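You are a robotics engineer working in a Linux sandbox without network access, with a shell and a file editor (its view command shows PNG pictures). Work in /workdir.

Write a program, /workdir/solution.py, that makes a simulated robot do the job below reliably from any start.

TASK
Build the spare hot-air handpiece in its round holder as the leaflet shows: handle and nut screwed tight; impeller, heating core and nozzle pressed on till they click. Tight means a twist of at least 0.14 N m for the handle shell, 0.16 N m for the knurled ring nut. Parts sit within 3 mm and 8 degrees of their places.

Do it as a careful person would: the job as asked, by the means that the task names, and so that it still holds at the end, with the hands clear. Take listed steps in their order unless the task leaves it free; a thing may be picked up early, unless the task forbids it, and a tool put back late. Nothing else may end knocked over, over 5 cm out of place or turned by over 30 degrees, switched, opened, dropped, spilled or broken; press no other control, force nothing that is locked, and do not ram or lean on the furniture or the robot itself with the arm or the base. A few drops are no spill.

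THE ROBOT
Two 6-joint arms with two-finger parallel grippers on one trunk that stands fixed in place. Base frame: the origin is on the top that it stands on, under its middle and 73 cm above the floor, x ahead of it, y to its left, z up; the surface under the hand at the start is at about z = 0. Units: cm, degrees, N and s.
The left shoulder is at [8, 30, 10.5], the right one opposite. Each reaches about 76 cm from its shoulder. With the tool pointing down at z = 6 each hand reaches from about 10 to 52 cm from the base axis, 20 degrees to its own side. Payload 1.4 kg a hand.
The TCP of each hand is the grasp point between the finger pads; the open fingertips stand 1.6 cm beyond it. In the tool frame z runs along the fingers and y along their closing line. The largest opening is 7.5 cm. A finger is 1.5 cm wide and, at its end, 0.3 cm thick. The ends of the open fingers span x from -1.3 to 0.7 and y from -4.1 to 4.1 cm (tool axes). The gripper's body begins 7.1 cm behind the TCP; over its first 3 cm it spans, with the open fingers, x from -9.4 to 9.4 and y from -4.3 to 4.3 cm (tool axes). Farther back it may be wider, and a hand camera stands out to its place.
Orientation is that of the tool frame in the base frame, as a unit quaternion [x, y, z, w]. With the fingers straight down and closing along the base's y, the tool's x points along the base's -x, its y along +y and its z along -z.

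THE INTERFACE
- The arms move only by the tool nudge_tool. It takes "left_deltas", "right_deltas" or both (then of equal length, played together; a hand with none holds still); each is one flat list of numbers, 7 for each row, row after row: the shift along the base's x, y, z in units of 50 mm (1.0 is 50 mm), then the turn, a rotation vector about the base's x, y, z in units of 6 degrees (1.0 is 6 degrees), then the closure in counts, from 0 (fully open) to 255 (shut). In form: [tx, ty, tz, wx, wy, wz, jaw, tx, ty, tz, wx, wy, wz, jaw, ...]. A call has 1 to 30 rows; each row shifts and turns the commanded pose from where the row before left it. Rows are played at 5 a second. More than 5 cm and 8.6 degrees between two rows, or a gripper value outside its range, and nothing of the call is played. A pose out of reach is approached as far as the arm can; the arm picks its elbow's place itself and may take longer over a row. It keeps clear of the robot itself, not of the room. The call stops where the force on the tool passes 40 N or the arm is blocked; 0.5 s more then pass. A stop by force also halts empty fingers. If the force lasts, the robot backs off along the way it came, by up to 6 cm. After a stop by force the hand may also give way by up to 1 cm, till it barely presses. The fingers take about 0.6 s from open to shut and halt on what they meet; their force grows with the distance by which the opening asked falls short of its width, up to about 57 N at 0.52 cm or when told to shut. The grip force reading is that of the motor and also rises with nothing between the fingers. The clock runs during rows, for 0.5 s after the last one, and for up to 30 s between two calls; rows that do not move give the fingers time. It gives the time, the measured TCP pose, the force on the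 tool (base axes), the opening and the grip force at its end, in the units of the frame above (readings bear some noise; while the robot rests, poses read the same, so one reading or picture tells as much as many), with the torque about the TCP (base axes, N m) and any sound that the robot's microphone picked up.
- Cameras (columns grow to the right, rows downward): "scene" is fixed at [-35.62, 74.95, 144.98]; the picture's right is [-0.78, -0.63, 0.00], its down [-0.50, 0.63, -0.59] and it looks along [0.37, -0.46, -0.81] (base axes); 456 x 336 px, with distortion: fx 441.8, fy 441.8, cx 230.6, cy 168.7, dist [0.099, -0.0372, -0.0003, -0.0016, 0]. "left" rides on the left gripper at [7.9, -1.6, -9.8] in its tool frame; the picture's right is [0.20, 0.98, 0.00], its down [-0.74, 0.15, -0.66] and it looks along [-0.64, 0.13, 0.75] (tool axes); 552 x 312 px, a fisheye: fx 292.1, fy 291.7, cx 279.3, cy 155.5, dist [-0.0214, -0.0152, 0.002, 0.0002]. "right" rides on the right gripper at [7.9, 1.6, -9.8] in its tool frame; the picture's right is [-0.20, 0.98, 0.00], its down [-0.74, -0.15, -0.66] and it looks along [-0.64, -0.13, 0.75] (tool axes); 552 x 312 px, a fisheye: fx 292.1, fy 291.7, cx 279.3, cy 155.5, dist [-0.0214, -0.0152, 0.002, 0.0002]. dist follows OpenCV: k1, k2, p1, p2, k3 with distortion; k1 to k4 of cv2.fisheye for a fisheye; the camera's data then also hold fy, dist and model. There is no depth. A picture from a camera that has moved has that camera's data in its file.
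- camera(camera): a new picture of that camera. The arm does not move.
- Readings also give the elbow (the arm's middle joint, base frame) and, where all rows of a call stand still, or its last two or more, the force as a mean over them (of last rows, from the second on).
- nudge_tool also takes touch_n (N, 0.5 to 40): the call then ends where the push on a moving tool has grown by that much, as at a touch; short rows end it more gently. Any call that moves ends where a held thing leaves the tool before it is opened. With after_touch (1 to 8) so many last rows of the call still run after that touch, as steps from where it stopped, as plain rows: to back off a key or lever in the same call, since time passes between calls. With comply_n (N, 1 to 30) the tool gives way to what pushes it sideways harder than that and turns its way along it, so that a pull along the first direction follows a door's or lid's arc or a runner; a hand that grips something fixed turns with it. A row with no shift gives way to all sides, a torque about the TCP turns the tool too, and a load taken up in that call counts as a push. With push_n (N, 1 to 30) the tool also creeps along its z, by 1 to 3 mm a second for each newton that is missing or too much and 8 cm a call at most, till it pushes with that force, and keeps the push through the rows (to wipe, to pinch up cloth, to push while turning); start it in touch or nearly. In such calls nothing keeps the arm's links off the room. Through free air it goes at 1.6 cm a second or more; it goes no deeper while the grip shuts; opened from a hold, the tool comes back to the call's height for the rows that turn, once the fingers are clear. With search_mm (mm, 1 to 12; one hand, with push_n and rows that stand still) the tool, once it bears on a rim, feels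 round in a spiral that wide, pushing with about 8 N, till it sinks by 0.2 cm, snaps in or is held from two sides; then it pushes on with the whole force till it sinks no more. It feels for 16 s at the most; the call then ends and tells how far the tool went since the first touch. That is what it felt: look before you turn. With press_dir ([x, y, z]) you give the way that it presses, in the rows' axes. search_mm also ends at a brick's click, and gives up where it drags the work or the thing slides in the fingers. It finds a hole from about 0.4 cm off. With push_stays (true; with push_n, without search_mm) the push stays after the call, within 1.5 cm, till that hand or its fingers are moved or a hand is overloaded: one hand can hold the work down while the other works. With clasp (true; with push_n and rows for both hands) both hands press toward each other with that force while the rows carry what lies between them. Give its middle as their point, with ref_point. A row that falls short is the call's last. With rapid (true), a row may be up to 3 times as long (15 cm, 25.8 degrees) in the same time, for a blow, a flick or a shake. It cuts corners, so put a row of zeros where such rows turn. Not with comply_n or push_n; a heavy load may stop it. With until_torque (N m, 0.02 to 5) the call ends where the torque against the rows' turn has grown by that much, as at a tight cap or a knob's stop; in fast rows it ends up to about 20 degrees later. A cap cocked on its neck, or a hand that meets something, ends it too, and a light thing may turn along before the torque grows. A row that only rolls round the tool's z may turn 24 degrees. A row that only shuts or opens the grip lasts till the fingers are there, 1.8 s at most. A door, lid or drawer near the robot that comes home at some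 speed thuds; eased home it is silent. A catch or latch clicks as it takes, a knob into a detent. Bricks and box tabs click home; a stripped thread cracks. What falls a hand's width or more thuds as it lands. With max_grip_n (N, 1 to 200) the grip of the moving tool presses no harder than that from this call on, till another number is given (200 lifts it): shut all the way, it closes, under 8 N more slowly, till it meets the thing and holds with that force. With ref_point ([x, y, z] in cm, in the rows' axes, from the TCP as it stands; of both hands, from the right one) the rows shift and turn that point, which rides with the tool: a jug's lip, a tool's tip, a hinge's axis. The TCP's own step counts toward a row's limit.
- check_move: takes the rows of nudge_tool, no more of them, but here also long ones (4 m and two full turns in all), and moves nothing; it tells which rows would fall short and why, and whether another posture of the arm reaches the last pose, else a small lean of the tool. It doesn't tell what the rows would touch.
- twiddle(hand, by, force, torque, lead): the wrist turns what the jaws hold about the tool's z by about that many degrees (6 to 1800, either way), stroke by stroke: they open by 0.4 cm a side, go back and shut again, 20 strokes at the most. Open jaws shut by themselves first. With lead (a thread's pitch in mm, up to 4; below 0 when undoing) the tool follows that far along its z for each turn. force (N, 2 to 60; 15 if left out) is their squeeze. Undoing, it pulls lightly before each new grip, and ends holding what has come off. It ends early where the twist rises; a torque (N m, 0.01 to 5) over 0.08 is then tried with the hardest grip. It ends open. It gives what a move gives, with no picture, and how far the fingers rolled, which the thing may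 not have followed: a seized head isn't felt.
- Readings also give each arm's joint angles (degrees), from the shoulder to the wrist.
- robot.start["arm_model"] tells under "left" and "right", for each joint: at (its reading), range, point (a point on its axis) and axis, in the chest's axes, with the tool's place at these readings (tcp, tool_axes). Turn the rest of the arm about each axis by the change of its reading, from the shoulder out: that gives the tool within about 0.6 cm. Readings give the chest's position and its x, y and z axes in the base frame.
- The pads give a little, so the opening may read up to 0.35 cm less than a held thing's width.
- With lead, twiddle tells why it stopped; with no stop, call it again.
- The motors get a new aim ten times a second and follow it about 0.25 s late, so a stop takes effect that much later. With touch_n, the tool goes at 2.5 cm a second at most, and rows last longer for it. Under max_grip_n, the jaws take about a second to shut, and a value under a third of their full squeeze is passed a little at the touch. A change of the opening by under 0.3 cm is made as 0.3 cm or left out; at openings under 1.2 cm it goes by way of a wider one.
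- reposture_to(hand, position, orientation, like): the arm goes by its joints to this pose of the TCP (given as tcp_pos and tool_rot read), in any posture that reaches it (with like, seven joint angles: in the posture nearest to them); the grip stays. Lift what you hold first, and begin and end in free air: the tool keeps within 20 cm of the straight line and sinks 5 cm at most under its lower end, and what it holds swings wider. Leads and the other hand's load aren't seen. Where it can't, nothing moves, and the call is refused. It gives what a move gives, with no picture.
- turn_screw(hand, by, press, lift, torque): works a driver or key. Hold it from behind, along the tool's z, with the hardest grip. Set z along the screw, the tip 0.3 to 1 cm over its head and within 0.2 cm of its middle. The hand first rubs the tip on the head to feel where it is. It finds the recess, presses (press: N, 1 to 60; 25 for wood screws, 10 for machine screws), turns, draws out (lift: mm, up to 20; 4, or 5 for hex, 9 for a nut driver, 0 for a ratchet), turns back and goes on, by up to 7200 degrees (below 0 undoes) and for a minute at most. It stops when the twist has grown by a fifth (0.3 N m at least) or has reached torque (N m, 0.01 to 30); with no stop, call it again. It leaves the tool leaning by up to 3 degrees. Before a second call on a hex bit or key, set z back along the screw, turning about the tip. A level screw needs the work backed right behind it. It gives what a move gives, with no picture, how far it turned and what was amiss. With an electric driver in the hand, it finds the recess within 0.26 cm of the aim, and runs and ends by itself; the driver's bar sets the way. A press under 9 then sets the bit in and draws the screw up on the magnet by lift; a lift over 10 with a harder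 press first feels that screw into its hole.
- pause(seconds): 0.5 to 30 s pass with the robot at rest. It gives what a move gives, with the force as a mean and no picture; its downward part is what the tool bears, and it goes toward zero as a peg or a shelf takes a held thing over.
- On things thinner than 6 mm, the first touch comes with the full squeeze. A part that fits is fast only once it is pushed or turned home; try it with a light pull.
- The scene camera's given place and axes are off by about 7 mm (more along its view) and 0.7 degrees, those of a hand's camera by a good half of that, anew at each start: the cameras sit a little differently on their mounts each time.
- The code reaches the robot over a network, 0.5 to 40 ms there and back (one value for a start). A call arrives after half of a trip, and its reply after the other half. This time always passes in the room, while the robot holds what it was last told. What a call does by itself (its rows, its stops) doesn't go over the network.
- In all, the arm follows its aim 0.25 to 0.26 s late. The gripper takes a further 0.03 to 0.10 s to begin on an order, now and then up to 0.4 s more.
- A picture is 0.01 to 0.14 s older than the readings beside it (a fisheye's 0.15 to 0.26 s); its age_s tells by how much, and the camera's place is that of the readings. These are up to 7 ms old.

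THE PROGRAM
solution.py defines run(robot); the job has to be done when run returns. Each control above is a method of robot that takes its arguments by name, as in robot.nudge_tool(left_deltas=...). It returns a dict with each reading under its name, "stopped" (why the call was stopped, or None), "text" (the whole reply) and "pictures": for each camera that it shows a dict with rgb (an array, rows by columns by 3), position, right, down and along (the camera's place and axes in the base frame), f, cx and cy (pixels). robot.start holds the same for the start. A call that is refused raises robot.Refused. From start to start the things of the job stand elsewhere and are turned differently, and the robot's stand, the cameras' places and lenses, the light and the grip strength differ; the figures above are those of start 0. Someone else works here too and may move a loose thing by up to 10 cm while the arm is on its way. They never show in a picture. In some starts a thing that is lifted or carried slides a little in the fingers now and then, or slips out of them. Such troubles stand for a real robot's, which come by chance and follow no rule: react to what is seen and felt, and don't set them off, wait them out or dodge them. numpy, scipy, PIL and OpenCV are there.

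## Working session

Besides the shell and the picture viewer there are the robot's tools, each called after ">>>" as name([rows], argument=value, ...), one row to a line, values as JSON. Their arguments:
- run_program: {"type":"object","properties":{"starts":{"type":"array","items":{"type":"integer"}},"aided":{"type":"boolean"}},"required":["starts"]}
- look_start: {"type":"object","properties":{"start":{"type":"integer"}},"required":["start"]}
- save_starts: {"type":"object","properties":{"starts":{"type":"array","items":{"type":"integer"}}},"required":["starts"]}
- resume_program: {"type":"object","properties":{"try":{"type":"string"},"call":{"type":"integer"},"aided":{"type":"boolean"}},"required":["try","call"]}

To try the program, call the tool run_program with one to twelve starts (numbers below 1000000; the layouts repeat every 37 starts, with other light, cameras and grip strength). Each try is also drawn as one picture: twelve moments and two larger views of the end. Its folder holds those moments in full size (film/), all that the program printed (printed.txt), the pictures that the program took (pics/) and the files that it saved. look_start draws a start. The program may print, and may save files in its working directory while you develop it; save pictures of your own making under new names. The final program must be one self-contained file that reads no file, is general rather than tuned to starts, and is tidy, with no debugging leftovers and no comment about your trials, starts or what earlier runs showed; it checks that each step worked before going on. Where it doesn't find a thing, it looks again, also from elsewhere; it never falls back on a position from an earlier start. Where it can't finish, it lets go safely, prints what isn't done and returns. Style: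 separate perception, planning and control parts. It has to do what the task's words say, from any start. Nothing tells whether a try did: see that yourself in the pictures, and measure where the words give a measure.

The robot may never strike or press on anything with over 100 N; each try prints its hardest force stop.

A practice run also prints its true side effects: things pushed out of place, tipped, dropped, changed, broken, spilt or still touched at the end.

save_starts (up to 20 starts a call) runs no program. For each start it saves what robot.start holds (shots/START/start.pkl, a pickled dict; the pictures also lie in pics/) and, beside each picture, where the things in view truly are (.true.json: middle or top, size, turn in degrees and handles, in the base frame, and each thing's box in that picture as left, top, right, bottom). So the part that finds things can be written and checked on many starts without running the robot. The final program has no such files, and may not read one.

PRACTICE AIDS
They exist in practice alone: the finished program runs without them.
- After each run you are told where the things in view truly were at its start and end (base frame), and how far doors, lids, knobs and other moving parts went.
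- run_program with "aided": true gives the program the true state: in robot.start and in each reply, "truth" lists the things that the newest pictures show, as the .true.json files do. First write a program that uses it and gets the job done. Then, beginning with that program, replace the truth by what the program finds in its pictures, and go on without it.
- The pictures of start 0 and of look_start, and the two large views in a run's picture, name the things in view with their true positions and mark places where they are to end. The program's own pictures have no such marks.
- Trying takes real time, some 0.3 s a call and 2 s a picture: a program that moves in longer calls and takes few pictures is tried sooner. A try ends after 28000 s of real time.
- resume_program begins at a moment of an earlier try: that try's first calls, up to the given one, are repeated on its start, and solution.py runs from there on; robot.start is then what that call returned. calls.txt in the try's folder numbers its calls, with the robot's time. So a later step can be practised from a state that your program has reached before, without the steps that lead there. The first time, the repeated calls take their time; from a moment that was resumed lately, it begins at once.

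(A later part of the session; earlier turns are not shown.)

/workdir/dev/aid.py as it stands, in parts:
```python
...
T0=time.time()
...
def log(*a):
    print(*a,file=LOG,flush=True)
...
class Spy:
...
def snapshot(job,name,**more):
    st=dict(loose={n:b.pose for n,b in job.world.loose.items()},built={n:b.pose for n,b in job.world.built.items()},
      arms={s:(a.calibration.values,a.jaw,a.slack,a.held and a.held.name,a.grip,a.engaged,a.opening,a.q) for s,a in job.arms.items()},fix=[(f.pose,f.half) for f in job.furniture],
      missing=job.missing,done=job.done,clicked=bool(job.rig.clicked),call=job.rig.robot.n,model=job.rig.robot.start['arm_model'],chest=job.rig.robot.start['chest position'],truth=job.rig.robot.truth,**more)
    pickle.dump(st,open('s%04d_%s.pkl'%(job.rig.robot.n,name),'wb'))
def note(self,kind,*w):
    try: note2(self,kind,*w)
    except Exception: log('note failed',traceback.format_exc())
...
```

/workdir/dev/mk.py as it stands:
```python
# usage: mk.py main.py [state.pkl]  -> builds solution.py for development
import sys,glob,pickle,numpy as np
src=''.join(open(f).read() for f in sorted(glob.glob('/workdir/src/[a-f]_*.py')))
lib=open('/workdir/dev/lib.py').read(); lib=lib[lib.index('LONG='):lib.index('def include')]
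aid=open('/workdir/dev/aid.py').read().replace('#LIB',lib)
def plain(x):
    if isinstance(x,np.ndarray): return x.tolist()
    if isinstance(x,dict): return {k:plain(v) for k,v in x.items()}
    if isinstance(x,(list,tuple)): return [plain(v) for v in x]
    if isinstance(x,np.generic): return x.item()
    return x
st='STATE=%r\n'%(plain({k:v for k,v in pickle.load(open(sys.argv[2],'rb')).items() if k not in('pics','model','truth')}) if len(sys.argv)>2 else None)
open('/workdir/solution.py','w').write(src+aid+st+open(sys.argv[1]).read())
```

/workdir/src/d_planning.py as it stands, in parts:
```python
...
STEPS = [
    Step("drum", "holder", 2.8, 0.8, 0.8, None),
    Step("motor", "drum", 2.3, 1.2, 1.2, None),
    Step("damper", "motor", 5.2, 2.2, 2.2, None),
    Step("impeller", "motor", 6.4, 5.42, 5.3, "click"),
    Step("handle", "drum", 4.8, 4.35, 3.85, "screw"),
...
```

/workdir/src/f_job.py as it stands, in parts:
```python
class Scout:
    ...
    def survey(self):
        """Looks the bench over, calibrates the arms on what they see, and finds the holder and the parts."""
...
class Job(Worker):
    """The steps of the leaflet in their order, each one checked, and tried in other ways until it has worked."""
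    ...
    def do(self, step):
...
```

>>> run_program(starts=[20,21,22,23,24,25,26,27,28])

```text
start 20: the program ran to its end; ended at 1663 s after 1205 calls; force stops 0; side effects: none; picture: runs/041_start20/film.png
truly, at the start (base frame, cm): blower drum middle [41.8, 4.4, 2.0], turned 126.0 degrees; blower motor middle [33.0, -2.0, 2.6], turned 8.0 degrees; yellow damper ring middle [31.9, 29.6, 1.4], turned 53.0 degrees; blue grip sleeve middle [39.6, 20.7, 2.5], turned -142.0 degrees; red trim ring middle [49.0, 39.9, 0.6], turned 94.0 degrees; mica sleeve middle [11.8, 17.7, 2.5], turned 143.0 degrees; steel barrel middle [24.0, -12.5, 3.7], turned 4.0 degrees; orange insulating ring middle [20.2, 21.3, 0.4], turned 91.0 degrees; perforated heat guard middle [17.7, -3.6, 1.6], turned 55.0 degrees; white impeller middle [24.7, 9.1, 0.7], turned 173.0 degrees; handle shell middle [18.1, 45.7, 2.3], turned -32.0 degrees; ceramic heating core middle [28.6, 0.2, 0.9], turned 86.0 degrees; knurled ring nut middle [31.7, -10.2, 1.4], turned 99.0 degrees; brass nozzle middle [9.7, 11.3, 1.1], turned 17.0 degrees; leaflet middle [49.5, -37.0, 13.3], turned -90.0 degrees; scrap tray middle [26.5, -26.5, 0.9], turned -90.0 degrees
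truly, at the end (base frame, cm): blower drum middle [46.1, 32.9, 3.0], turned 90.0 degrees; blue grip sleeve middle [39.4, 20.7, 2.5], turned -142.0 degrees; red trim ring middle [49.0, 39.9, 0.6], turned 94.0 degrees; mica sleeve middle [11.8, 17.7, 2.5], turned 143.0 degrees; orange insulating ring middle [20.2, 21.3, 0.4], turned 91.0 degrees; handle shell middle [38.0, 33.8, 2.8], turned -90.0 degrees; ceramic heating core middle [28.6, 0.2, 0.9], turned 86.0 degrees; knurled ring nut middle [31.7, -10.2, 1.4], turned 99.0 degrees; brass nozzle middle [9.7, 11.3, 1.1], turned 17.0 degrees; new blue charging board middle [23.0, -37.5, 1.8], turned -90.0 degrees; white rest block middle [23.0, -37.5, 0.7], turned -90.0 degrees; orange back cover middle [19.5, -47.5, 3.4], turned -90.0 degrees; scrap tray middle [26.5, -26.5, 0.9], turned -90.0 degrees; leaflet middle [49.5, -37.0, 13.3], turned -90.0 degrees; green round cell middle [24.2, -69.6, 3.7], turned -90.0 degrees; green round cell middle [19.8, -69.6, 3.7], turned -90.0 degrees
Trying again, as the handle does not slide home.
Trying again, as the handle does not slide home.
Trying again, as a part is not where it was.
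Trying again, as the stack leans.
Trying again, as the handle is not on the stack.
Trying again, as the handle does not slide home.
Trying again, as a part is not where it was.
Trying again, as a part is not where it was.
Trying again, as a part is not where it was.
Stopped, as the handle could not be fitted. Not done: handle, sleeve, trim, core, mica, barrel, insulator, nut, guard, nozzle

start 21: the program ran to its end; ended at 1423 s after 1002 calls; force stops 0; side effects: none; picture: runs/041_start21/film.png
truly, at the start (base frame, cm): blower drum middle [18.9, 5.7, 2.0], turned -119.0 degrees; blower motor middle [35.3, 2.0, 2.6], turned -31.0 degrees; yellow damper ring middle [33.5, 10.3, 1.4], turned -7.0 degrees; blue grip sleeve middle [43.3, 9.7, 2.5], turned 77.0 degrees; red trim ring middle [40.8, 1.8, 0.6], turned 94.0 degrees; mica sleeve middle [24.0, -2.1, 2.5], turned -180.0 degrees; steel barrel middle [27.0, -23.5, 3.7], turned 38.0 degrees; orange insulating ring middle [22.3, -31.3, 0.4], turned 27.0 degrees; perforated heat guard middle [50.3, -29.9, 1.6], turned 175.0 degrees; white impeller middle [13.7, 18.1, 0.7], turned 8.0 degrees; handle shell middle [27.0, 33.9, 2.3], turned 134.0 degrees; ceramic heating core middle [34.2, -13.5, 0.9], turned -8.0 degrees; knurled ring nut middle [37.8, -21.1, 1.4], turned -180.0 degrees; brass nozzle middle [22.3, -10.9, 1.1], turned -134.0 degrees; scrap tray middle [26.5, -46.5, 0.9], turned -90.0 degrees; leaflet middle [49.4, -57.0, 13.3], turned -90.0 degrees
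truly, at the end (base frame, cm): blower drum middle [32.0, -6.0, 2.8], turned -92.0 degrees; blue grip sleeve middle [33.1, -6.1, 10.9], turned 48.0 degrees; red trim ring middle [33.1, -6.0, 14.0], turned 64.0 degrees; steel barrel middle [33.1, -6.0, 19.7], turned 55.0 degrees; perforated heat guard middle [33.1, -6.0, 19.3], turned -140.0 degrees; handle shell middle [33.1, -6.0, 10.4], turned -47.0 degrees; knurled ring nut middle [33.1, -6.0, 16.3], turned -143.0 degrees; brass nozzle middle [33.2, -6.1, 24.1], turned 120.0 degrees; scrap tray middle [26.5, -46.5, 0.9], turned -90.0 degrees; new blue charging board middle [23.0, -57.5, 1.8], turned -90.0 degrees; white rest block middle [23.0, -57.5, 0.7], turned -90.0 degrees; leaflet middle [49.4, -57.0, 13.3], turned -90.0 degrees; orange back cover middle [19.5, -67.5, 3.4], turned -90.0 degrees
Trying again, as the fingers did not close on the insulator.

start 22: the program ran to its end; ended at 1388 s after 967 calls; force stops 0; side effects: none; picture: runs/041_start22/film.png
truly, at the start (base frame, cm): blower drum middle [31.3, 16.0, 2.0], turned -178.0 degrees; blower motor middle [27.0, -3.3, 2.6], turned -167.0 degrees; yellow damper ring middle [23.4, 13.6, 1.4], turned -153.0 degrees; blue grip sleeve middle [29.9, 26.2, 2.5], turned 14.0 degrees; red trim ring middle [39.7, 33.2, 0.6], turned -101.0 degrees; mica sleeve middle [33.3, -23.7, 2.5], turned -138.0 degrees; steel barrel middle [19.9, -20.6, 3.7], turned -102.0 degrees; orange insulating ring middle [20.1, 4.3, 0.4], turned -39.0 degrees; perforated heat guard middle [24.7, -12.3, 1.6], turned -2.0 degrees; white impeller middle [30.0, 35.3, 0.7], turned 41.0 degrees; handle shell middle [15.6, 26.6, 2.3], turned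 92.0 degrees; ceramic heating core middle [36.2, -15.1, 0.9], turned 175.0 degrees; knurled ring nut middle [35.4, -9.5, 1.4], turned -88.0 degrees; brass nozzle middle [42.6, -3.3, 1.1], turned 94.0 degrees; scrap tray middle [26.5, -36.5, 0.9], turned -90.0 degrees; leaflet middle [49.4, -47.0, 13.3], turned -90.0 degrees
truly, at the end (base frame, cm): blower drum middle [32.0, 4.0, 2.8], turned -92.0 degrees; blue grip sleeve middle [33.1, 3.9, 10.9], turned -14.0 degrees; red trim ring middle [33.1, 3.9, 14.0], turned -145.0 degrees; steel barrel middle [33.1, 3.9, 19.7], turned -72.0 degrees; perforated heat guard middle [33.1, 4.0, 19.3], turned 27.0 degrees; handle shell middle [33.0, 4.0, 10.4], turned -60.0 degrees; knurled ring nut middle [33.0, 4.0, 16.3], turned -100.0 degrees; brass nozzle middle [33.1, 3.9, 24.1], turned 29.0 degrees; scrap tray middle [26.5, -36.5, 0.9], turned -90.0 degrees; new blue charging board middle [23.0, -47.5, 1.8], turned -90.0 degrees; white rest block middle [23.0, -47.5, 0.7], turned -90.0 degrees; leaflet middle [49.4, -47.0, 13.3], turned -90.0 degrees; orange back cover middle [19.5, -57.5, 3.4], turned -90.0 degrees
Trying again, as the nozzle has shifted.

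start 23: the program ran to its end; ended at 1462 s after 1011 calls; force stops 0; side effects: none; picture: runs/041_start23/film.png
truly, at the start (base frame, cm): blower drum middle [38.5, -13.7, 2.0], turned -113.0 degrees; blower motor middle [40.0, 7.3, 2.6], turned -101.0 degrees; yellow damper ring middle [12.4, 6.6, 1.4], turned -85.0 degrees; blue grip sleeve middle [27.1, 9.9, 2.5], turned 90.0 degrees; red trim ring middle [13.7, 19.5, 0.6], turned -154.0 degrees; mica sleeve middle [16.1, -18.3, 2.5], turned 115.0 degrees; steel barrel middle [23.7, -30.4, 3.7], turned 26.0 degrees; orange insulating ring middle [15.5, -12.3, 0.4], turned -53.0 degrees; perforated heat guard middle [19.5, -36.4, 1.6], turned -96.0 degrees; white impeller middle [19.0, -0.9, 0.7], turned 61.0 degrees; handle shell middle [41.6, 19.1, 2.3], turned 58.0 degrees; ceramic heating core middle [28.0, -36.6, 0.9], turned 166.0 degrees; knurled ring nut middle [42.6, -24.8, 1.4], turned 35.0 degrees; brass nozzle middle [25.7, -13.0, 1.1], turned -38.0 degrees; scrap tray middle [26.5, -46.5, 0.9], turned -90.0 degrees; leaflet middle [49.4, -57.0, 13.3], turned -90.0 degrees
truly, at the end (base frame, cm): blower drum middle [32.0, -6.0, 2.8], turned -92.0 degrees; blue grip sleeve middle [33.0, -6.1, 10.9], turned 75.0 degrees; red trim ring middle [33.0, -6.1, 14.0], turned -180.0 degrees; steel barrel middle [33.0, -6.0, 19.7], turned 53.0 degrees; perforated heat guard middle [33.0, -6.0, 19.3], turned 38.0 degrees; handle shell middle [33.0, -6.1, 10.4], turned 24.0 degrees; knurled ring nut middle [33.0, -6.1, 16.3], turned 85.0 degrees; brass nozzle middle [33.0, -6.0, 24.1], turned 175.0 degrees; scrap tray middle [26.5, -46.5, 0.9], turned -90.0 degrees; new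 blue charging board middle [23.0, -57.5, 1.8], turned -90.0 degrees; white rest block middle [23.0, -57.5, 0.7], turned -90.0 degrees; leaflet middle [49.4, -57.0, 13.3], turned -90.0 degrees; orange back cover middle [19.5, -67.5, 3.4], turned -90.0 degrees
Trying again, as the handle slipped out of the left hand.
Trying again, as a part is not where it was.

start 24: the program ran to its end; ended at 1386 s after 970 calls; force stops 0; side effects: none; picture: runs/041_start24/film.png
truly, at the start (base frame, cm): blower drum middle [25.6, 41.8, 2.0], turned -106.0 degrees; blower motor middle [26.4, -2.2, 2.6], turned 46.0 degrees; yellow damper ring middle [37.0, 29.5, 1.4], turned -72.0 degrees; blue grip sleeve middle [24.7, 12.7, 2.5], turned -71.0 degrees; red trim ring middle [43.4, -6.8, 0.6], turned 111.0 degrees; mica sleeve middle [42.1, 0.3, 2.5], turned 42.0 degrees; steel barrel middle [15.6, -19.8, 3.7], turned -121.0 degrees; orange insulating ring middle [32.6, -8.3, 0.4], turned -28.0 degrees; perforated heat guard middle [44.3, 14.1, 1.6], turned 140.0 degrees; white impeller middle [26.9, 31.4, 0.7], turned -114.0 degrees; handle shell middle [28.7, 21.5, 2.3], turned 169.0 degrees; ceramic heating core middle [13.9, -0.1, 0.9], turned 11.0 degrees; knurled ring nut middle [10.6, -8.4, 1.4], turned -72.0 degrees; brass nozzle middle [38.7, 5.1, 1.4], turned -180.0 degrees; scrap tray middle [26.5, -36.5, 0.9], turned -90.0 degrees; leaflet middle [49.4, -47.0, 13.3], turned -90.0 degrees
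truly, at the end (base frame, cm): blower drum middle [32.0, 4.0, 2.8], turned -92.0 degrees; blue grip sleeve middle [33.0, 3.9, 10.9], turned -85.0 degrees; red trim ring middle [33.0, 3.9, 14.0], turned 131.0 degrees; steel barrel middle [33.0, 3.9, 19.7], turned -60.0 degrees; perforated heat guard middle [33.0, 3.8, 19.3], turned 123.0 degrees; handle shell middle [33.0, 3.9, 10.4], turned 57.0 degrees; knurled ring nut middle [33.0, 3.9, 16.3], turned -7.0 degrees; brass nozzle middle [33.0, 3.9, 24.1], turned 24.0 degrees; scrap tray middle [26.5, -36.5, 0.9], turned -90.0 degrees; new blue charging board middle [23.0, -47.5, 1.8], turned -90.0 degrees; white rest block middle [23.0, -47.5, 0.7], turned -90.0 degrees; orange back cover middle [19.5, -57.5, 3.4], turned -90.0 degrees; leaflet middle [49.4, -47.0, 13.3], turned -90.0 degrees; leaflet middle [60.5, 13.0, 13.3], turned -91.0 degrees
Trying again, as a part is not where it was.
Trying again, as the nozzle has shifted.

start 25: the program ran to its end; ended at 1373 s after 993 calls; force stops 0; side effects: none; picture: runs/041_start25/film.png
truly, at the start (base frame, cm): blower drum middle [41.0, -3.8, 2.0], turned -136.0 degrees; blower motor middle [26.3, 33.0, 2.6], turned 125.0 degrees; yellow damper ring middle [33.7, 9.5, 1.4], turned 136.0 degrees; blue grip sleeve middle [38.9, 29.8, 2.5], turned -128.0 degrees; red trim ring middle [27.8, 18.5, 0.6], turned -76.0 degrees; mica sleeve middle [30.2, -25.7, 2.5], turned 33.0 degrees; steel barrel middle [40.9, -26.4, 3.7], turned -166.0 degrees; orange insulating ring middle [25.3, -16.9, 0.4], turned -111.0 degrees; perforated heat guard middle [19.0, -13.2, 1.6], turned -47.0 degrees; white impeller middle [38.8, 23.0,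 0.7], turned -76.0 degrees; handle shell middle [10.9, 12.8, 2.3], turned -141.0 degrees; ceramic heating core middle [14.5, -6.0, 0.9], turned 166.0 degrees; knurled ring nut middle [38.3, -20.2, 1.4], turned -8.0 degrees; brass nozzle middle [34.1, -33.1, 1.1], turned 96.0 degrees; scrap tray middle [26.5, -46.5, 0.9], turned -90.0 degrees; leaflet middle [49.4, -57.0, 13.3], turned -90.0 degrees
truly, at the end (base frame, cm): blower drum middle [32.0, -6.0, 2.8], turned -92.0 degrees; blue grip sleeve middle [33.1, -6.1, 10.9], turned -174.0 degrees; red trim ring middle [33.0, -6.0, 14.0], turned -92.0 degrees; steel barrel middle [33.1, -6.1, 19.7], turned -138.0 degrees; perforated heat guard middle [33.1, -6.1, 19.3], turned -33.0 degrees; handle shell middle [33.1, -6.0, 10.4], turned -62.0 degrees; knurled ring nut middle [33.1, -6.0, 16.3], turned 25.0 degrees; brass nozzle middle [33.1, -6.1, 24.1], turned 116.0 degrees; scrap tray middle [26.5, -46.5, 0.9], turned -90.0 degrees; new blue charging board middle [23.0, -57.5, 1.8], turned -90.0 degrees; white rest block middle [23.0, -57.5, 0.7], turned -90.0 degrees; leaflet middle [49.4, -57.0, 13.3], turned -90.0 degrees; orange back cover middle [19.5, -67.5, 3.4], turned -90.0 degrees; ribbed zoom ring middle [23.5, 74.0, 1.0], turned -90.0 degrees
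Trying again, as a part is not where it was.

start 26: the program ran to its end; ended at 1645 s after 1276 calls; force stops 0; side effects: none; picture: runs/041_start26/film.png
truly, at the start (base frame, cm): blower drum middle [25.3, 22.6, 2.0], turned 163.0 degrees; blower motor middle [32.2, 13.2, 2.6], turned -51.0 degrees; yellow damper ring middle [26.3, 31.9, 1.4], turned 37.0 degrees; blue grip sleeve middle [31.5, 42.8, 2.5], turned 10.0 degrees; red trim ring middle [41.2, 32.8, 0.6], turned -38.0 degrees; mica sleeve middle [20.2, -9.8, 2.5], turned -53.0 degrees; steel barrel middle [12.6, -5.0, 3.7], turned 155.0 degrees; orange insulating ring middle [23.9, 6.8, 0.4], turned -16.0 degrees; perforated heat guard middle [35.3, 22.1, 1.6], turned 3.0 degrees; white impeller middle [33.9, -10.6, 0.7], turned -102.0 degrees; handle shell middle [53.0, 34.5, 2.3], turned -44.0 degrees; ceramic heating core middle [24.1, -16.1, 0.9], turned -165.0 degrees; knurled ring nut middle [24.7, -24.1, 1.4], turned 61.0 degrees; brass nozzle middle [38.3, -18.3, 1.1], turned -6.0 degrees; scrap tray middle [26.5, -36.5, 0.9], turned -90.0 degrees; leaflet middle [49.4, -47.0, 13.3], turned -90.0 degrees
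truly, at the end (base frame, cm): blower drum middle [24.3, 36.3, 3.6], turned -180.0 degrees; blue grip sleeve middle [31.5, 42.8, 2.5], turned 10.0 degrees; red trim ring middle [41.2, 32.8, 0.6], turned -38.0 degrees; mica sleeve middle [20.2, -9.8, 2.5], turned -53.0 degrees; steel barrel middle [12.6, -5.0, 3.7], turned 155.0 degrees; orange insulating ring middle [23.9, 6.8, 0.4], turned -16.0 degrees; perforated heat guard middle [35.3, 22.1, 1.6], turned 3.0 degrees; handle shell middle [23.7, 28.3, 2.8], turned 56.0 degrees; ceramic heating core middle [24.1, -16.1, 0.9], turned -165.0 degrees; knurled ring nut middle [24.7, -24.1, 1.4], turned 61.0 degrees; brass nozzle middle [38.3, -18.3, 1.1], turned -6.0 degrees; scrap tray middle [26.5, -36.5, 0.9], turned -90.0 degrees; new blue charging board middle [23.0, -47.5, 1.8], turned -90.0 degrees; white rest block middle [23.0, -47.5, 0.7], turned -90.0 degrees; orange back cover middle [19.5, -57.5, 3.4], turned -90.0 degrees; leaflet middle [49.4, -47.0, 13.3], turned -90.0 degrees
Trying again, as the handle does not slide home.
Trying again, as the handle does not slide home.
Trying again, as a part is not where it was.
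Trying again, as the handle does not slide home.
Trying again, as a part is not where it was.
Trying again, as the handle does not slide home.
Trying again, as a part is not where it was.
Trying again, as a part is not where it was.
Trying again, as a part is not where it was.
Stopped, as the handle could not be fitted. Not done: handle, sleeve, trim, core, mica, barrel, insulator, nut, guard, nozzle

start 27: the program ran to its end; ended at 2700 s after 1624 calls; force stops 0; side effects: none; picture: runs/041_start27/film.png
truly, at the start (base frame, cm): blower drum middle [15.9, -16.4, 2.0], turned 14.0 degrees; blower motor middle [37.5, 22.7, 2.6], turned -47.0 degrees; yellow damper ring middle [24.2, 33.1, 1.4], turned -38.0 degrees; blue grip sleeve middle [45.4, 28.9, 2.5], turned 85.0 degrees; red trim ring middle [28.9, 13.7, 0.6], turned 131.0 degrees; mica sleeve middle [22.4, -11.6, 2.5], turned 177.0 degrees; steel barrel middle [4.0, -13.8, 3.7], turned 159.0 degrees; orange insulating ring middle [10.1, -8.5, 0.4], turned 98.0 degrees; perforated heat guard middle [29.1, -12.1, 1.6], turned -57.0 degrees; white impeller middle [36.3, 14.0, 0.7], turned -110.0 degrees; handle shell middle [13.4, 2.5, 2.3], turned 72.0 degrees; ceramic heating core middle [36.7, -16.3, 0.9], turned -4.0 degrees; knurled ring nut middle [35.9, -22.3, 1.4], turned -55.0 degrees; brass nozzle middle [20.8, -30.0, 1.1], turned -78.0 degrees; leaflet middle [54.4, 1.4, 13.3], turned -88.0 degrees; scrap tray middle [21.5, -41.5, 0.9], turned -90.0 degrees
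truly, at the end (base frame, cm): blower drum middle [27.3, 24.5, 2.0], turned -36.0 degrees; blue grip sleeve middle [45.4, 28.9, 2.5], turned 85.0 degrees; red trim ring middle [28.9, 13.7, 0.6], turned 131.0 degrees; mica sleeve middle [22.4, -11.6, 2.5], turned 177.0 degrees; steel barrel middle [4.0, -13.8, 3.7], turned 159.0 degrees; orange insulating ring middle [10.1, -8.5, 0.4], turned 98.0 degrees; perforated heat guard middle [29.1, -12.1, 1.6], turned -57.0 degrees; handle shell middle [27.9, 25.3, 10.1], turned 151.0 degrees; ceramic heating core middle [36.7, -16.3, 0.9], turned -4.0 degrees; knurled ring nut middle [35.9, -22.3, 1.4], turned -55.0 degrees; brass nozzle middle [20.8, -30.0, 1.1], turned -78.0 degrees; scrap tray middle [21.5, -41.5, 0.9], turned -90.0 degrees; new blue charging board middle [18.0, -52.5, 1.8], turned -90.0 degrees; white rest block middle [18.0, -52.5, 0.7], turned -90.0 degrees; leaflet middle [44.4, -52.0, 13.3], turned -90.0 degrees; orange back cover middle [14.5, -62.5, 3.4], turned -90.0 degrees
Trying again, as the handle does not slide home.
Trying again, as the handle has shifted.
Trying again, as the handle does not slide home.
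Trying again, as a part is not where it was.
Trying again, as the handle is not on the stack.
Trying again, as the handle is not on the stack.
Trying again, as the handle is not on the stack.
Trying again, as the handle is not on the stack.
Trying again, as the handle is not on the stack.
Stopped, as the handle could not be fitted. Not done: handle, sleeve, trim, core, mica, barrel, insulator, nut, guard, nozzle

start 28: the program ran to its end; ended at 1284 s after 893 calls; force stops 0; side effects: none; picture: runs/041_start28/film.png
truly, at the start (base frame, cm): blower drum middle [41.8, 13.2, 2.0], turned 26.0 degrees; blower motor middle [27.1, 37.2, 2.6], turned 164.0 degrees; yellow damper ring middle [23.1, 5.0, 1.4], turned -86.0 degrees; blue grip sleeve middle [15.1, 45.9, 2.5], turned -151.0 degrees; red trim ring middle [25.1, 25.4, 0.6], turned 165.0 degrees; mica sleeve middle [31.7, -18.5, 2.5], turned -166.0 degrees; steel barrel middle [40.8, 1.5, 3.7], turned 141.0 degrees; orange insulating ring middle [35.3, 32.4, 0.4], turned -14.0 degrees; perforated heat guard middle [35.4, -4.8, 1.6], turned 131.0 degrees; white impeller middle [16.3, 1.5, 0.7], turned 89.0 degrees; handle shell middle [44.7, 39.0, 2.3], turned 99.0 degrees; ceramic heating core middle [45.3, 26.9, 0.9], turned -123.0 degrees; knurled ring nut middle [9.8, -8.9, 1.4], turned -162.0 degrees; brass nozzle middle [33.8, 5.0, 1.1], turned -98.0 degrees; leaflet middle [49.4, -37.0, 13.3], turned -90.0 degrees; scrap tray middle [26.5, -26.5, 0.9], turned -90.0 degrees
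truly, at the end (base frame, cm): blower drum middle [32.0, 14.0, 2.8], turned -93.0 degrees; blue grip sleeve middle [33.0, 14.0, 10.9], turned 90.0 degrees; red trim ring middle [33.0, 14.0, 14.0], turned 120.0 degrees; steel barrel middle [33.0, 13.9, 19.7], turned 152.0 degrees; perforated heat guard middle [33.0, 14.0, 19.3], turned 147.0 degrees; handle shell middle [33.0, 13.9, 10.4], turned -17.0 degrees; knurled ring nut middle [33.0, 13.9, 16.3], turned -84.0 degrees; brass nozzle middle [33.0, 13.9, 24.1], turned 159.0 degrees; new blue charging board middle [23.0, -37.5, 1.8], turned -90.0 degrees; white rest block middle [23.0, -37.5, 0.7], turned -90.0 degrees; orange back cover middle [19.5, -47.5, 3.4], turned -90.0 degrees; scrap tray middle [26.5, -26.5, 0.9], turned -90.0 degrees; leaflet middle [49.4, -37.0, 13.3], turned -90.0 degrees; green round cell middle [24.2, -69.6, 3.7], turned -90.0 degrees; green round cell middle [19.8, -69.6, 3.7], turned -90.0 degrees; yellow cell spacer middle [6.5, -68.0, 1.1], turned -90.0 degrees
```

```bash
cd /workdir; ls runs/041_start20 runs/041_start20/film; ls runs/041_start20/pics | wc -l; sed -n '280,300p' runs/041_start20/calls.txt | cut -c1-250; diff /tmp/src_039/f_job.py src/f_job.py | head -80
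```

```text
runs/041_start20:
calls.txt
film
film.png
pics
printed.txt
solution.py

runs/041_start20/film:
00_0s.png
01_40s.png
02_93s.png
03_197s.png
04_276s.png
05_379s.png
06_587s.png
07_806s.png
08_996s.png
09_1166s.png
10_1443s.png
11_1663s.png
634
280 419.2 s nudge_tool
281 419.9 s nudge_tool
282 420.7 s nudge_tool
283 421.4 s nudge_tool
284 422.1 s nudge_tool
285 422.8 s nudge_tool
286 422.9 s camera
287 422.9 s camera
288 424.9 s nudge_tool
289 425.6 s nudge_tool
290 426.3 s nudge_tool
291 427.0 s nudge_tool
292 428.0 s nudge_tool
293 429.1 s nudge_tool
294 430.0 s nudge_tool
295 431.0 s nudge_tool
296 432.0 s nudge_tool
297 432.9 s nudge_tool
298 433.6 s nudge_tool
299 434.3 s nudge_tool
300 435.1 s nudge_tool
77c77,78
<         points = rings(self.world.built["holder"].at(height), width_of(step.name) / 2, np.r_[-1.2, np.linspace(0, min(shape.height, 5), 3)])
---
>         heights = np.r_[-1.2, np.linspace(0, min(shape.height, 5), 3)]
>         points = rings(self.world.built["holder"].at(height), width_of(step.name) / 2, heights)
93,98c94,98
<         found = {}
<         for _ in range(2):
<             if len(found) < len(SHAPES):
<                 found |= find_parts(pictures, [name for name in SHAPES if name not in found], list(found.values()),
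<                                     ROBOT_BLOCKS, *BENCH)
<                 adjust(pictures, list(found.values()), widths=(2, 1.5, 1, 1), calibrate=True, play=1.5)
---
>         found = find_all(pictures, {})
>         if "holder" not in found:
>             for y in np.linspace(*BENCH[:, 1], 7)[1:-1]:
>                 pictures += self.look_at(np.r_[BENCH[:, 0].mean(), y, 0], FROM_ABOVE, 2)
>             found = find_all(pictures, found)
116,117c116,117
<             views = [view for view in best_views(pictures, body, 4)
<                      if np.linalg.norm(view.eye - body.middle) < 38 and not view.hidden_by_links(body.middle[None], 5.5).any()]
---
>             views = [view for view in best_views(pictures, body, 4) if np.linalg.norm(view.eye - body.middle) < 38
>                      and not view.hidden_by_links(body.middle[None], 5.5).any()]
286c286,287
<             sight, low = unit(part.middle - pictures[1].eye), self.aim(arm, step, self.world.built[step.guide].pose, step.rest)
---
>             sight = unit(part.middle - pictures[1].eye)
>             low = self.aim(arm, step, self.world.built[step.guide].pose, step.rest)
350a352
>         low_enough = step.rest + early + np.clip((step.mouth - step.rest - early) / 2, 0.25, 0.4)
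358c360
<             if height < step.rest + early + np.clip((step.mouth - step.rest - early) / 2, 0.25, 0.4) and not aside or jams == 2:
---
>             if height < low_enough and not aside or jams == 2:
475c477
<         """Sets down what a hand holds, or leaves it on its guide, or opens the hand and takes it back from what it has met."""
---
>         """Sets down what a hand holds, or leaves it on its guide, or takes the open hand back from what it has met."""
536c538,539
<                 if Transfers(world_at(self.world, later), self.rig.calibrations, later.name).to_stack(later).cost > 2 * RELAY_COST + 4:
---
>                 plan = Transfers(world_at(self.world, later), self.rig.calibrations, later.name).to_stack(later)
>                 if plan.cost > 2 * RELAY_COST + 4:
```

View /workdir/runs/041_start20/film.png

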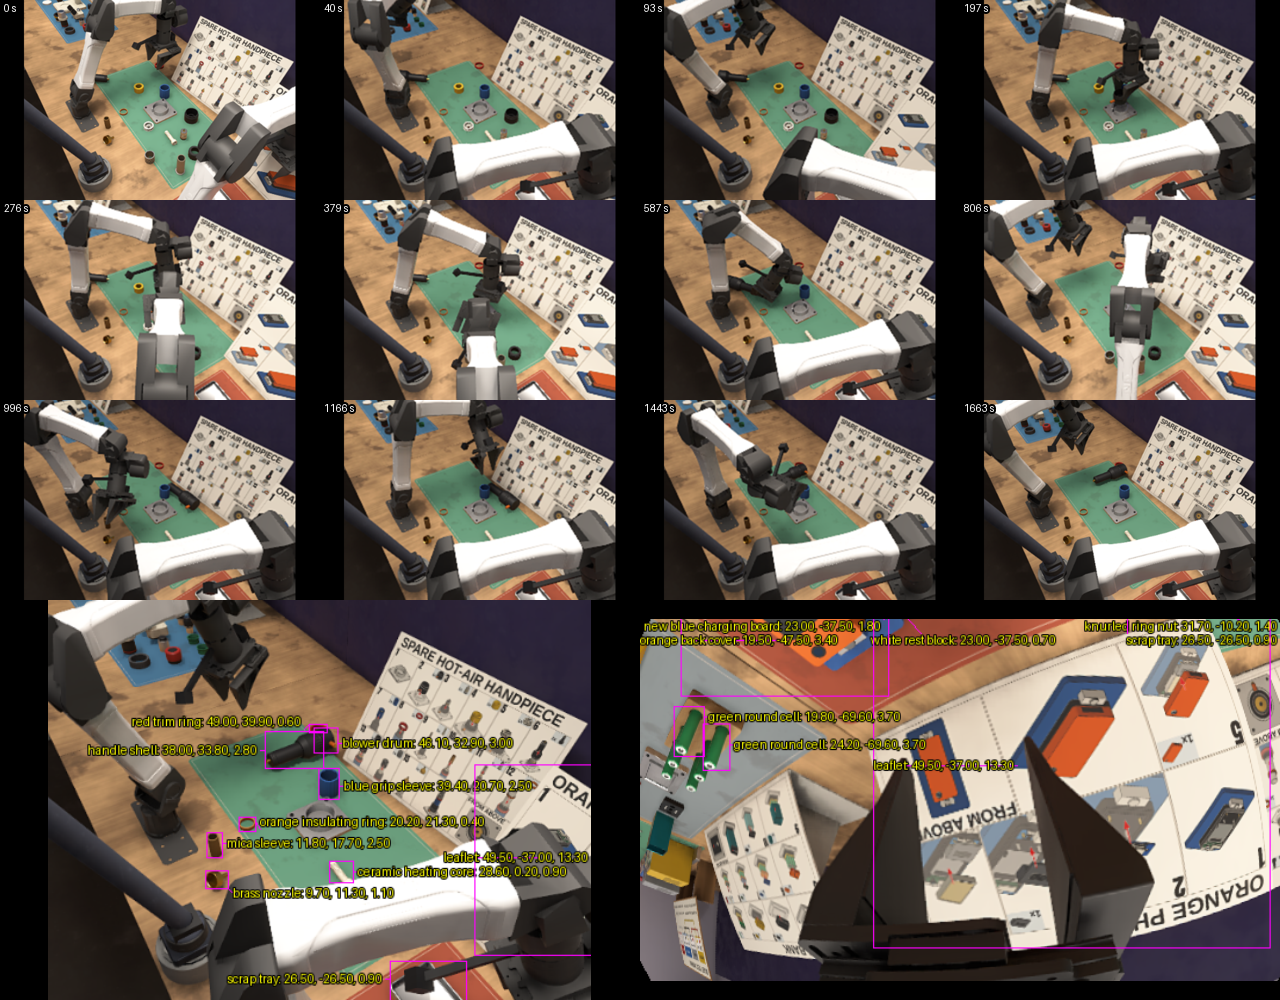

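```bash
cd /workdir; cat > dev/upto.py <<'E'
def run(robot):
    job=Job(Spy(robot))
    global ATTEMPTS
    ATTEMPTS=3
    del STEPS_RUN[5:]
    try:
        job.survey()
        for step in STEPS_RUN:
            job.do(step); job.done.append(step.name); job.note('done',step)
    except Exception:
        log('CRASH',traceback.format_exc()); snapshot(job,'crash')
    log('END',job.done[-1:],len(job.done),'t=%.0f w=%.0f'%(job.rig.robot.last['t'],time.time()-T0))
STEPS_RUN=list(STEPS)
E
python dev/mk.py dev/upto.py; sed -n 53,110p dev/aid.py | cut -c1-260
```

```text
        cv2.imwrite('v%04d_take_%s.jpg'%(spy.n,n),draw(p,[b],around=b.middle,half=b.shape.reach*1.5,size=400))
        snapshot(self,'take_'+n,pics=[pack(p)],body=(n,b.pose))
    elif kind in('gone','found'):
        b,ps=w; log(head,tr(b),b.middle)
        cv2.imwrite('v%04d_%s_%s.jpg'%(spy.n,kind,b.name),np.hstack([draw(p,[b],around=b.middle,half=b.shape.reach*2.5,size=300) for p in best_views(ps,b,4)]))
        snapshot(self,kind+'_'+b.name,pics=[pack(p) for p in ps],body=(b.name,b.pose))
    elif kind in('measure','HEIGHT'):
        n,ps,b=w[:3]; g=w[3] if kind=='measure' else b.parent
        log(head,tr(b),'| rel',(to_local(g.pose,b.foot)*10)[:2].round(1),'sup',np.array([[o.support() if o.count else -1 for x in (b,g) for o in [Outline(p,x,[b]+list(self.world.built.values()))]] for p in ps]).ravel(),'play',(np.array([np.linalg.norm(p.play[3
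        B=[b]+[x for x in self.world.built.values() if x is not b]
        cv2.imwrite('v%04d_%s_%s.jpg'%(spy.n,kind[:4],n),np.hstack([draw(p,bb,around=b.foot,half=4.5,size=360) for p in ps[:2] for bb in (B,[])]))
        snapshot(self,kind[:4]+'_'+n,pics=[pack(p) for p in ps],body=(n,b.pose))
    elif kind=='LEAN':
        n,ps,b=w; log(head,tr(b)); cv2.imwrite('v%04d_lean.jpg'%spy.n,np.hstack([draw(p,list(self.world.built.values()),around=b.foot,half=12,size=400) for p in ps]))
    elif kind=='survey':
        log(head,'holder',self.world.built['holder'].foot,'missing',list(self.missing),'furniture',len(self.furniture)); log('   ',' | '.join(tr(b) for b in self.world.loose.values()))
        snapshot(self,'survey',pics=[pack(p) for p in w[0]])
    elif kind=='PLAN':
        n,p=w
        log(head,n,'cost %.1f'%p.cost,p.side,*([] if p.side is None else ['early',p.early,'skew %.0f'%(p.skew/DEG),'from',self.world.loose[n].middle.round(0),'tool',(self.world.loose[n].pose@p.grip)[:3,2],'->',(p.goal@p.grip)[:3,2],'to',p.goal[:3,3].round(0)])
    elif kind=='done':
        log(head,w[0].name); snapshot(self,'done_'+w[0].name)
    elif kind=='SETBACK':
        log(head,w[0],'@',[f.name for f in traceback.extract_tb(w[0].__traceback__)][1:]); snapshot(self,'setback')
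    else: log(head,*[fmt(x) for x in w])
Scout.note=note
def load_state(job,st):
    job.world.loose={n:on_bench(Body(n,np.array(p)),0.25) for n,p in st['loose'].items()}
    job.world.built={}
    for n,p in st['built'].items():
        b=Body(n,np.array(p))
        if n=='holder': job.world.built[n]=on_bench(b)
        else: job.world.build([s for s in STEPS if s.name==n][0],b.foot[2])
    job.furniture=[Block(np.array(p),h) for p,h in st['fix']]; job.world.fixtures=job.furniture+neighbours(job.world)
    job.missing={n:None if p is None else np.array(p) for n,p in st['missing'].items()}; job.done=list(st['done']); job.rig.clicked=st['clicked']
    for s,(v,jaw,slack,held,grip,engaged,opening,q) in st['arms'].items():
        a=job.arms[s]; a.calibration.values=np.array(v); a.jaw=jaw; a.slack=np.array(slack); a.engaged=engaged; a.opening=opening
        if held: a.grip=np.array(grip); a.held=Body(held,a.tool@inverse(a.grip))
```

>>> run_program(starts=[20,26,27], aided=true)

```text
start 20: the program ran to its end; ended at 771 s after 635 calls; force stops 0; side effects: none; picture: runs/042_start20/film.png
truly, at the start (base frame, cm): blower drum middle [41.8, 4.4, 2.0], turned 126.0 degrees; blower motor middle [33.0, -2.0, 2.6], turned 8.0 degrees; yellow damper ring middle [31.9, 29.6, 1.4], turned 53.0 degrees; blue grip sleeve middle [39.6, 20.7, 2.5], turned -142.0 degrees; red trim ring middle [49.0, 39.9, 0.6], turned 94.0 degrees; mica sleeve middle [11.8, 17.7, 2.5], turned 143.0 degrees; steel barrel middle [24.0, -12.5, 3.7], turned 4.0 degrees; orange insulating ring middle [20.2, 21.3, 0.4], turned 91.0 degrees; perforated heat guard middle [17.7, -3.6, 1.6], turned 55.0 degrees; white impeller middle [24.7, 9.1, 0.7], turned 173.0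 degrees; handle shell middle [18.1, 45.7, 2.3], turned -32.0 degrees; ceramic heating core middle [28.6, 0.2, 0.9], turned 86.0 degrees; knurled ring nut middle [31.7, -10.2, 1.4], turned 99.0 degrees; brass nozzle middle [9.7, 11.3, 1.1], turned 17.0 degrees; leaflet middle [49.5, -37.0, 13.3], turned -90.0 degrees; scrap tray middle [26.5, -26.5, 0.9], turned -90.0 degrees
truly, at the end (base frame, cm): blower drum middle [32.1, 33.7, 2.0], turned -62.0 degrees; blue grip sleeve middle [39.6, 20.7, 2.5], turned -142.0 degrees; red trim ring middle [49.0, 39.9, 0.6], turned 94.0 degrees; mica sleeve middle [11.8, 17.7, 2.5], turned 143.0 degrees; orange insulating ring middle [20.2, 21.3, 0.4], turned 91.0 degrees; handle shell middle [33.0, 34.2, 10.1], turned -178.0 degrees; ceramic heating core middle [28.6, 0.2, 0.9], turned 86.0 degrees; knurled ring nut middle [31.7, -10.2, 1.4], turned 99.0 degrees; brass nozzle middle [9.7, 11.3, 1.1], turned 17.0 degrees; new blue charging board middle [23.0, -37.5, 1.8], turned -90.0 degrees; white rest block middle [23.0, -37.5, 0.7], turned -90.0 degrees; orange back cover middle [19.5, -47.5, 3.4], turned -90.0 degrees; scrap tray middle [26.5, -26.5, 0.9], turned -90.0 degrees; leaflet middle [49.5, -37.0, 13.3], turned -90.0 degrees; leaflet middle [60.0, 8.4, 13.3], turned -84.0 degrees; green round cell middle [24.2, -69.6, 3.7], turned -90.0 degrees
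Trying again, as the handle does not slide home.
Trying again, as the handle does not slide home.
Trying again, as a part is not where it was.

start 26: the program ran to its end; ended at 688 s after 455 calls; force stops 0; side effects: none; picture: runs/042_start26/film.png
truly, at the start (base frame, cm): blower drum middle [25.3, 22.6, 2.0], turned 163.0 degrees; blower motor middle [32.2, 13.2, 2.6], turned -51.0 degrees; yellow damper ring middle [26.3, 31.9, 1.4], turned 37.0 degrees; blue grip sleeve middle [31.5, 42.8, 2.5], turned 10.0 degrees; red trim ring middle [41.2, 32.8, 0.6], turned -38.0 degrees; mica sleeve middle [20.2, -9.8, 2.5], turned -53.0 degrees; steel barrel middle [12.6, -5.0, 3.7], turned 155.0 degrees; orange insulating ring middle [23.9, 6.8, 0.4], turned -16.0 degrees; perforated heat guard middle [35.3, 22.1, 1.6], turned 3.0 degrees; white impeller middle [33.9, -10.6, 0.7], turned -102.0 degrees; handle shell middle [53.0, 34.5, 2.3], turned -44.0 degrees; ceramic heating core middle [24.1, -16.1, 0.9], turned -165.0 degrees; knurled ring nut middle [24.7, -24.1, 1.4], turned 61.0 degrees; brass nozzle middle [38.3, -18.3, 1.1], turned -6.0 degrees; scrap tray middle [26.5, -36.5, 0.9], turned -90.0 degrees; leaflet middle [49.4, -47.0, 13.3], turned -90.0 degrees
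truly, at the end (base frame, cm): blower drum middle [32.0, 4.0, 2.8], turned -92.0 degrees; blue grip sleeve middle [31.5, 42.8, 2.5], turned 10.0 degrees; red trim ring middle [41.2, 32.8, 0.6], turned -38.0 degrees; mica sleeve middle [20.2, -9.8, 2.5], turned -53.0 degrees; steel barrel middle [12.6, -5.0, 3.7], turned 155.0 degrees; orange insulating ring middle [23.9, 6.8, 0.4], turned -16.0 degrees; perforated heat guard middle [35.3, 22.1, 1.6], turned 3.0 degrees; handle shell middle [33.0, 3.9, 10.4], turned 42.0 degrees; ceramic heating core middle [24.1, -16.1, 0.9], turned -165.0 degrees; knurled ring nut middle [24.7, -24.1, 1.4], turned 61.0 degrees; brass nozzle middle [38.3, -18.3, 1.1], turned -6.0 degrees; leaflet middle [59.1, 0.4, 13.3], turned -82.0 degrees; scrap tray middle [26.5, -36.5, 0.9], turned -90.0 degrees; leaflet middle [49.4, -47.0, 13.3], turned -90.0 degrees; new blue charging board middle [23.0, -47.5, 1.8], turned -90.0 degrees; white rest block middle [23.0, -47.5, 0.7], turned -90.0 degrees
Trying again, as the handle has shifted.
Trying again, as a part is not where it was.

start 27: the program ran to its end; ended at 680 s after 475 calls; force stops 0; side effects: none; picture: runs/042_start27/film.png
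truly, at the start (base frame, cm): blower drum middle [15.9, -16.4, 2.0], turned 14.0 degrees; blower motor middle [37.5, 22.7, 2.6], turned -47.0 degrees; yellow damper ring middle [24.2, 33.1, 1.4], turned -38.0 degrees; blue grip sleeve middle [45.4, 28.9, 2.5], turned 85.0 degrees; red trim ring middle [28.9, 13.7, 0.6], turned 131.0 degrees; mica sleeve middle [22.4, -11.6, 2.5], turned 177.0 degrees; steel barrel middle [4.0, -13.8, 3.7], turned 159.0 degrees; orange insulating ring middle [10.1, -8.5, 0.4], turned 98.0 degrees; perforated heat guard middle [29.1, -12.1, 1.6], turned -57.0 degrees; white impeller middle [36.3, 14.0, 0.7], turned -110.0 degrees; handle shell middle [13.4, 2.5, 2.3], turned 72.0 degrees; ceramic heating core middle [36.7, -16.3, 0.9], turned -4.0 degrees; knurled ring nut middle [35.9, -22.3, 1.4], turned -55.0 degrees; brass nozzle middle [20.8, -30.0, 1.1], turned -78.0 degrees; leaflet middle [54.4, 1.4, 13.3], turned -88.0 degrees; scrap tray middle [21.5, -41.5, 0.9], turned -90.0 degrees
truly, at the end (base frame, cm): blower drum middle [27.0, -1.0, 2.8], turned -92.0 degrees; blue grip sleeve middle [45.4, 28.9, 2.5], turned 85.0 degrees; red trim ring middle [28.9, 13.7, 0.6], turned 131.0 degrees; mica sleeve middle [22.4, -11.6, 2.5], turned 177.0 degrees; steel barrel middle [4.0, -13.8, 3.7], turned 159.0 degrees; orange insulating ring middle [10.1, -8.5, 0.4], turned 98.0 degrees; perforated heat guard middle [29.1, -12.1, 1.6], turned -57.0 degrees; handle shell middle [28.0, -1.1, 10.4], turned -77.0 degrees; ceramic heating core middle [36.7, -16.3, 0.9], turned -4.0 degrees; knurled ring nut middle [35.9, -22.3, 1.4], turned -55.0 degrees; brass nozzle middle [20.8, -30.0, 1.1], turned -78.0 degrees; scrap tray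 middle [21.5, -41.5, 0.9], turned -90.0 degrees; leaflet middle [54.4, 1.4, 13.3], turned -88.0 degrees; leaflet middle [44.4, -52.0, 13.3], turned -90.0 degrees
```

```bash
cd /workdir; wc -l src/*.py; ls runs | tail -20; grep -n "" runs/042_start20/log.txt | wc -l
```

```text
   449 src/a_geometry.py
   454 src/b_perception.py
   396 src/c_search.py
   671 src/d_planning.py
   201 src/e_control.py
   630 src/f_job.py
  2801 total
038_start77
038_start79
038_start85
039_start75
039_start78
039_start81
039_start84
040_start80
041_start20
041_start21
041_start22
041_start23
041_start24
041_start25
041_start26
041_start27
041_start28
042_start20
042_start26
042_start27
139
```

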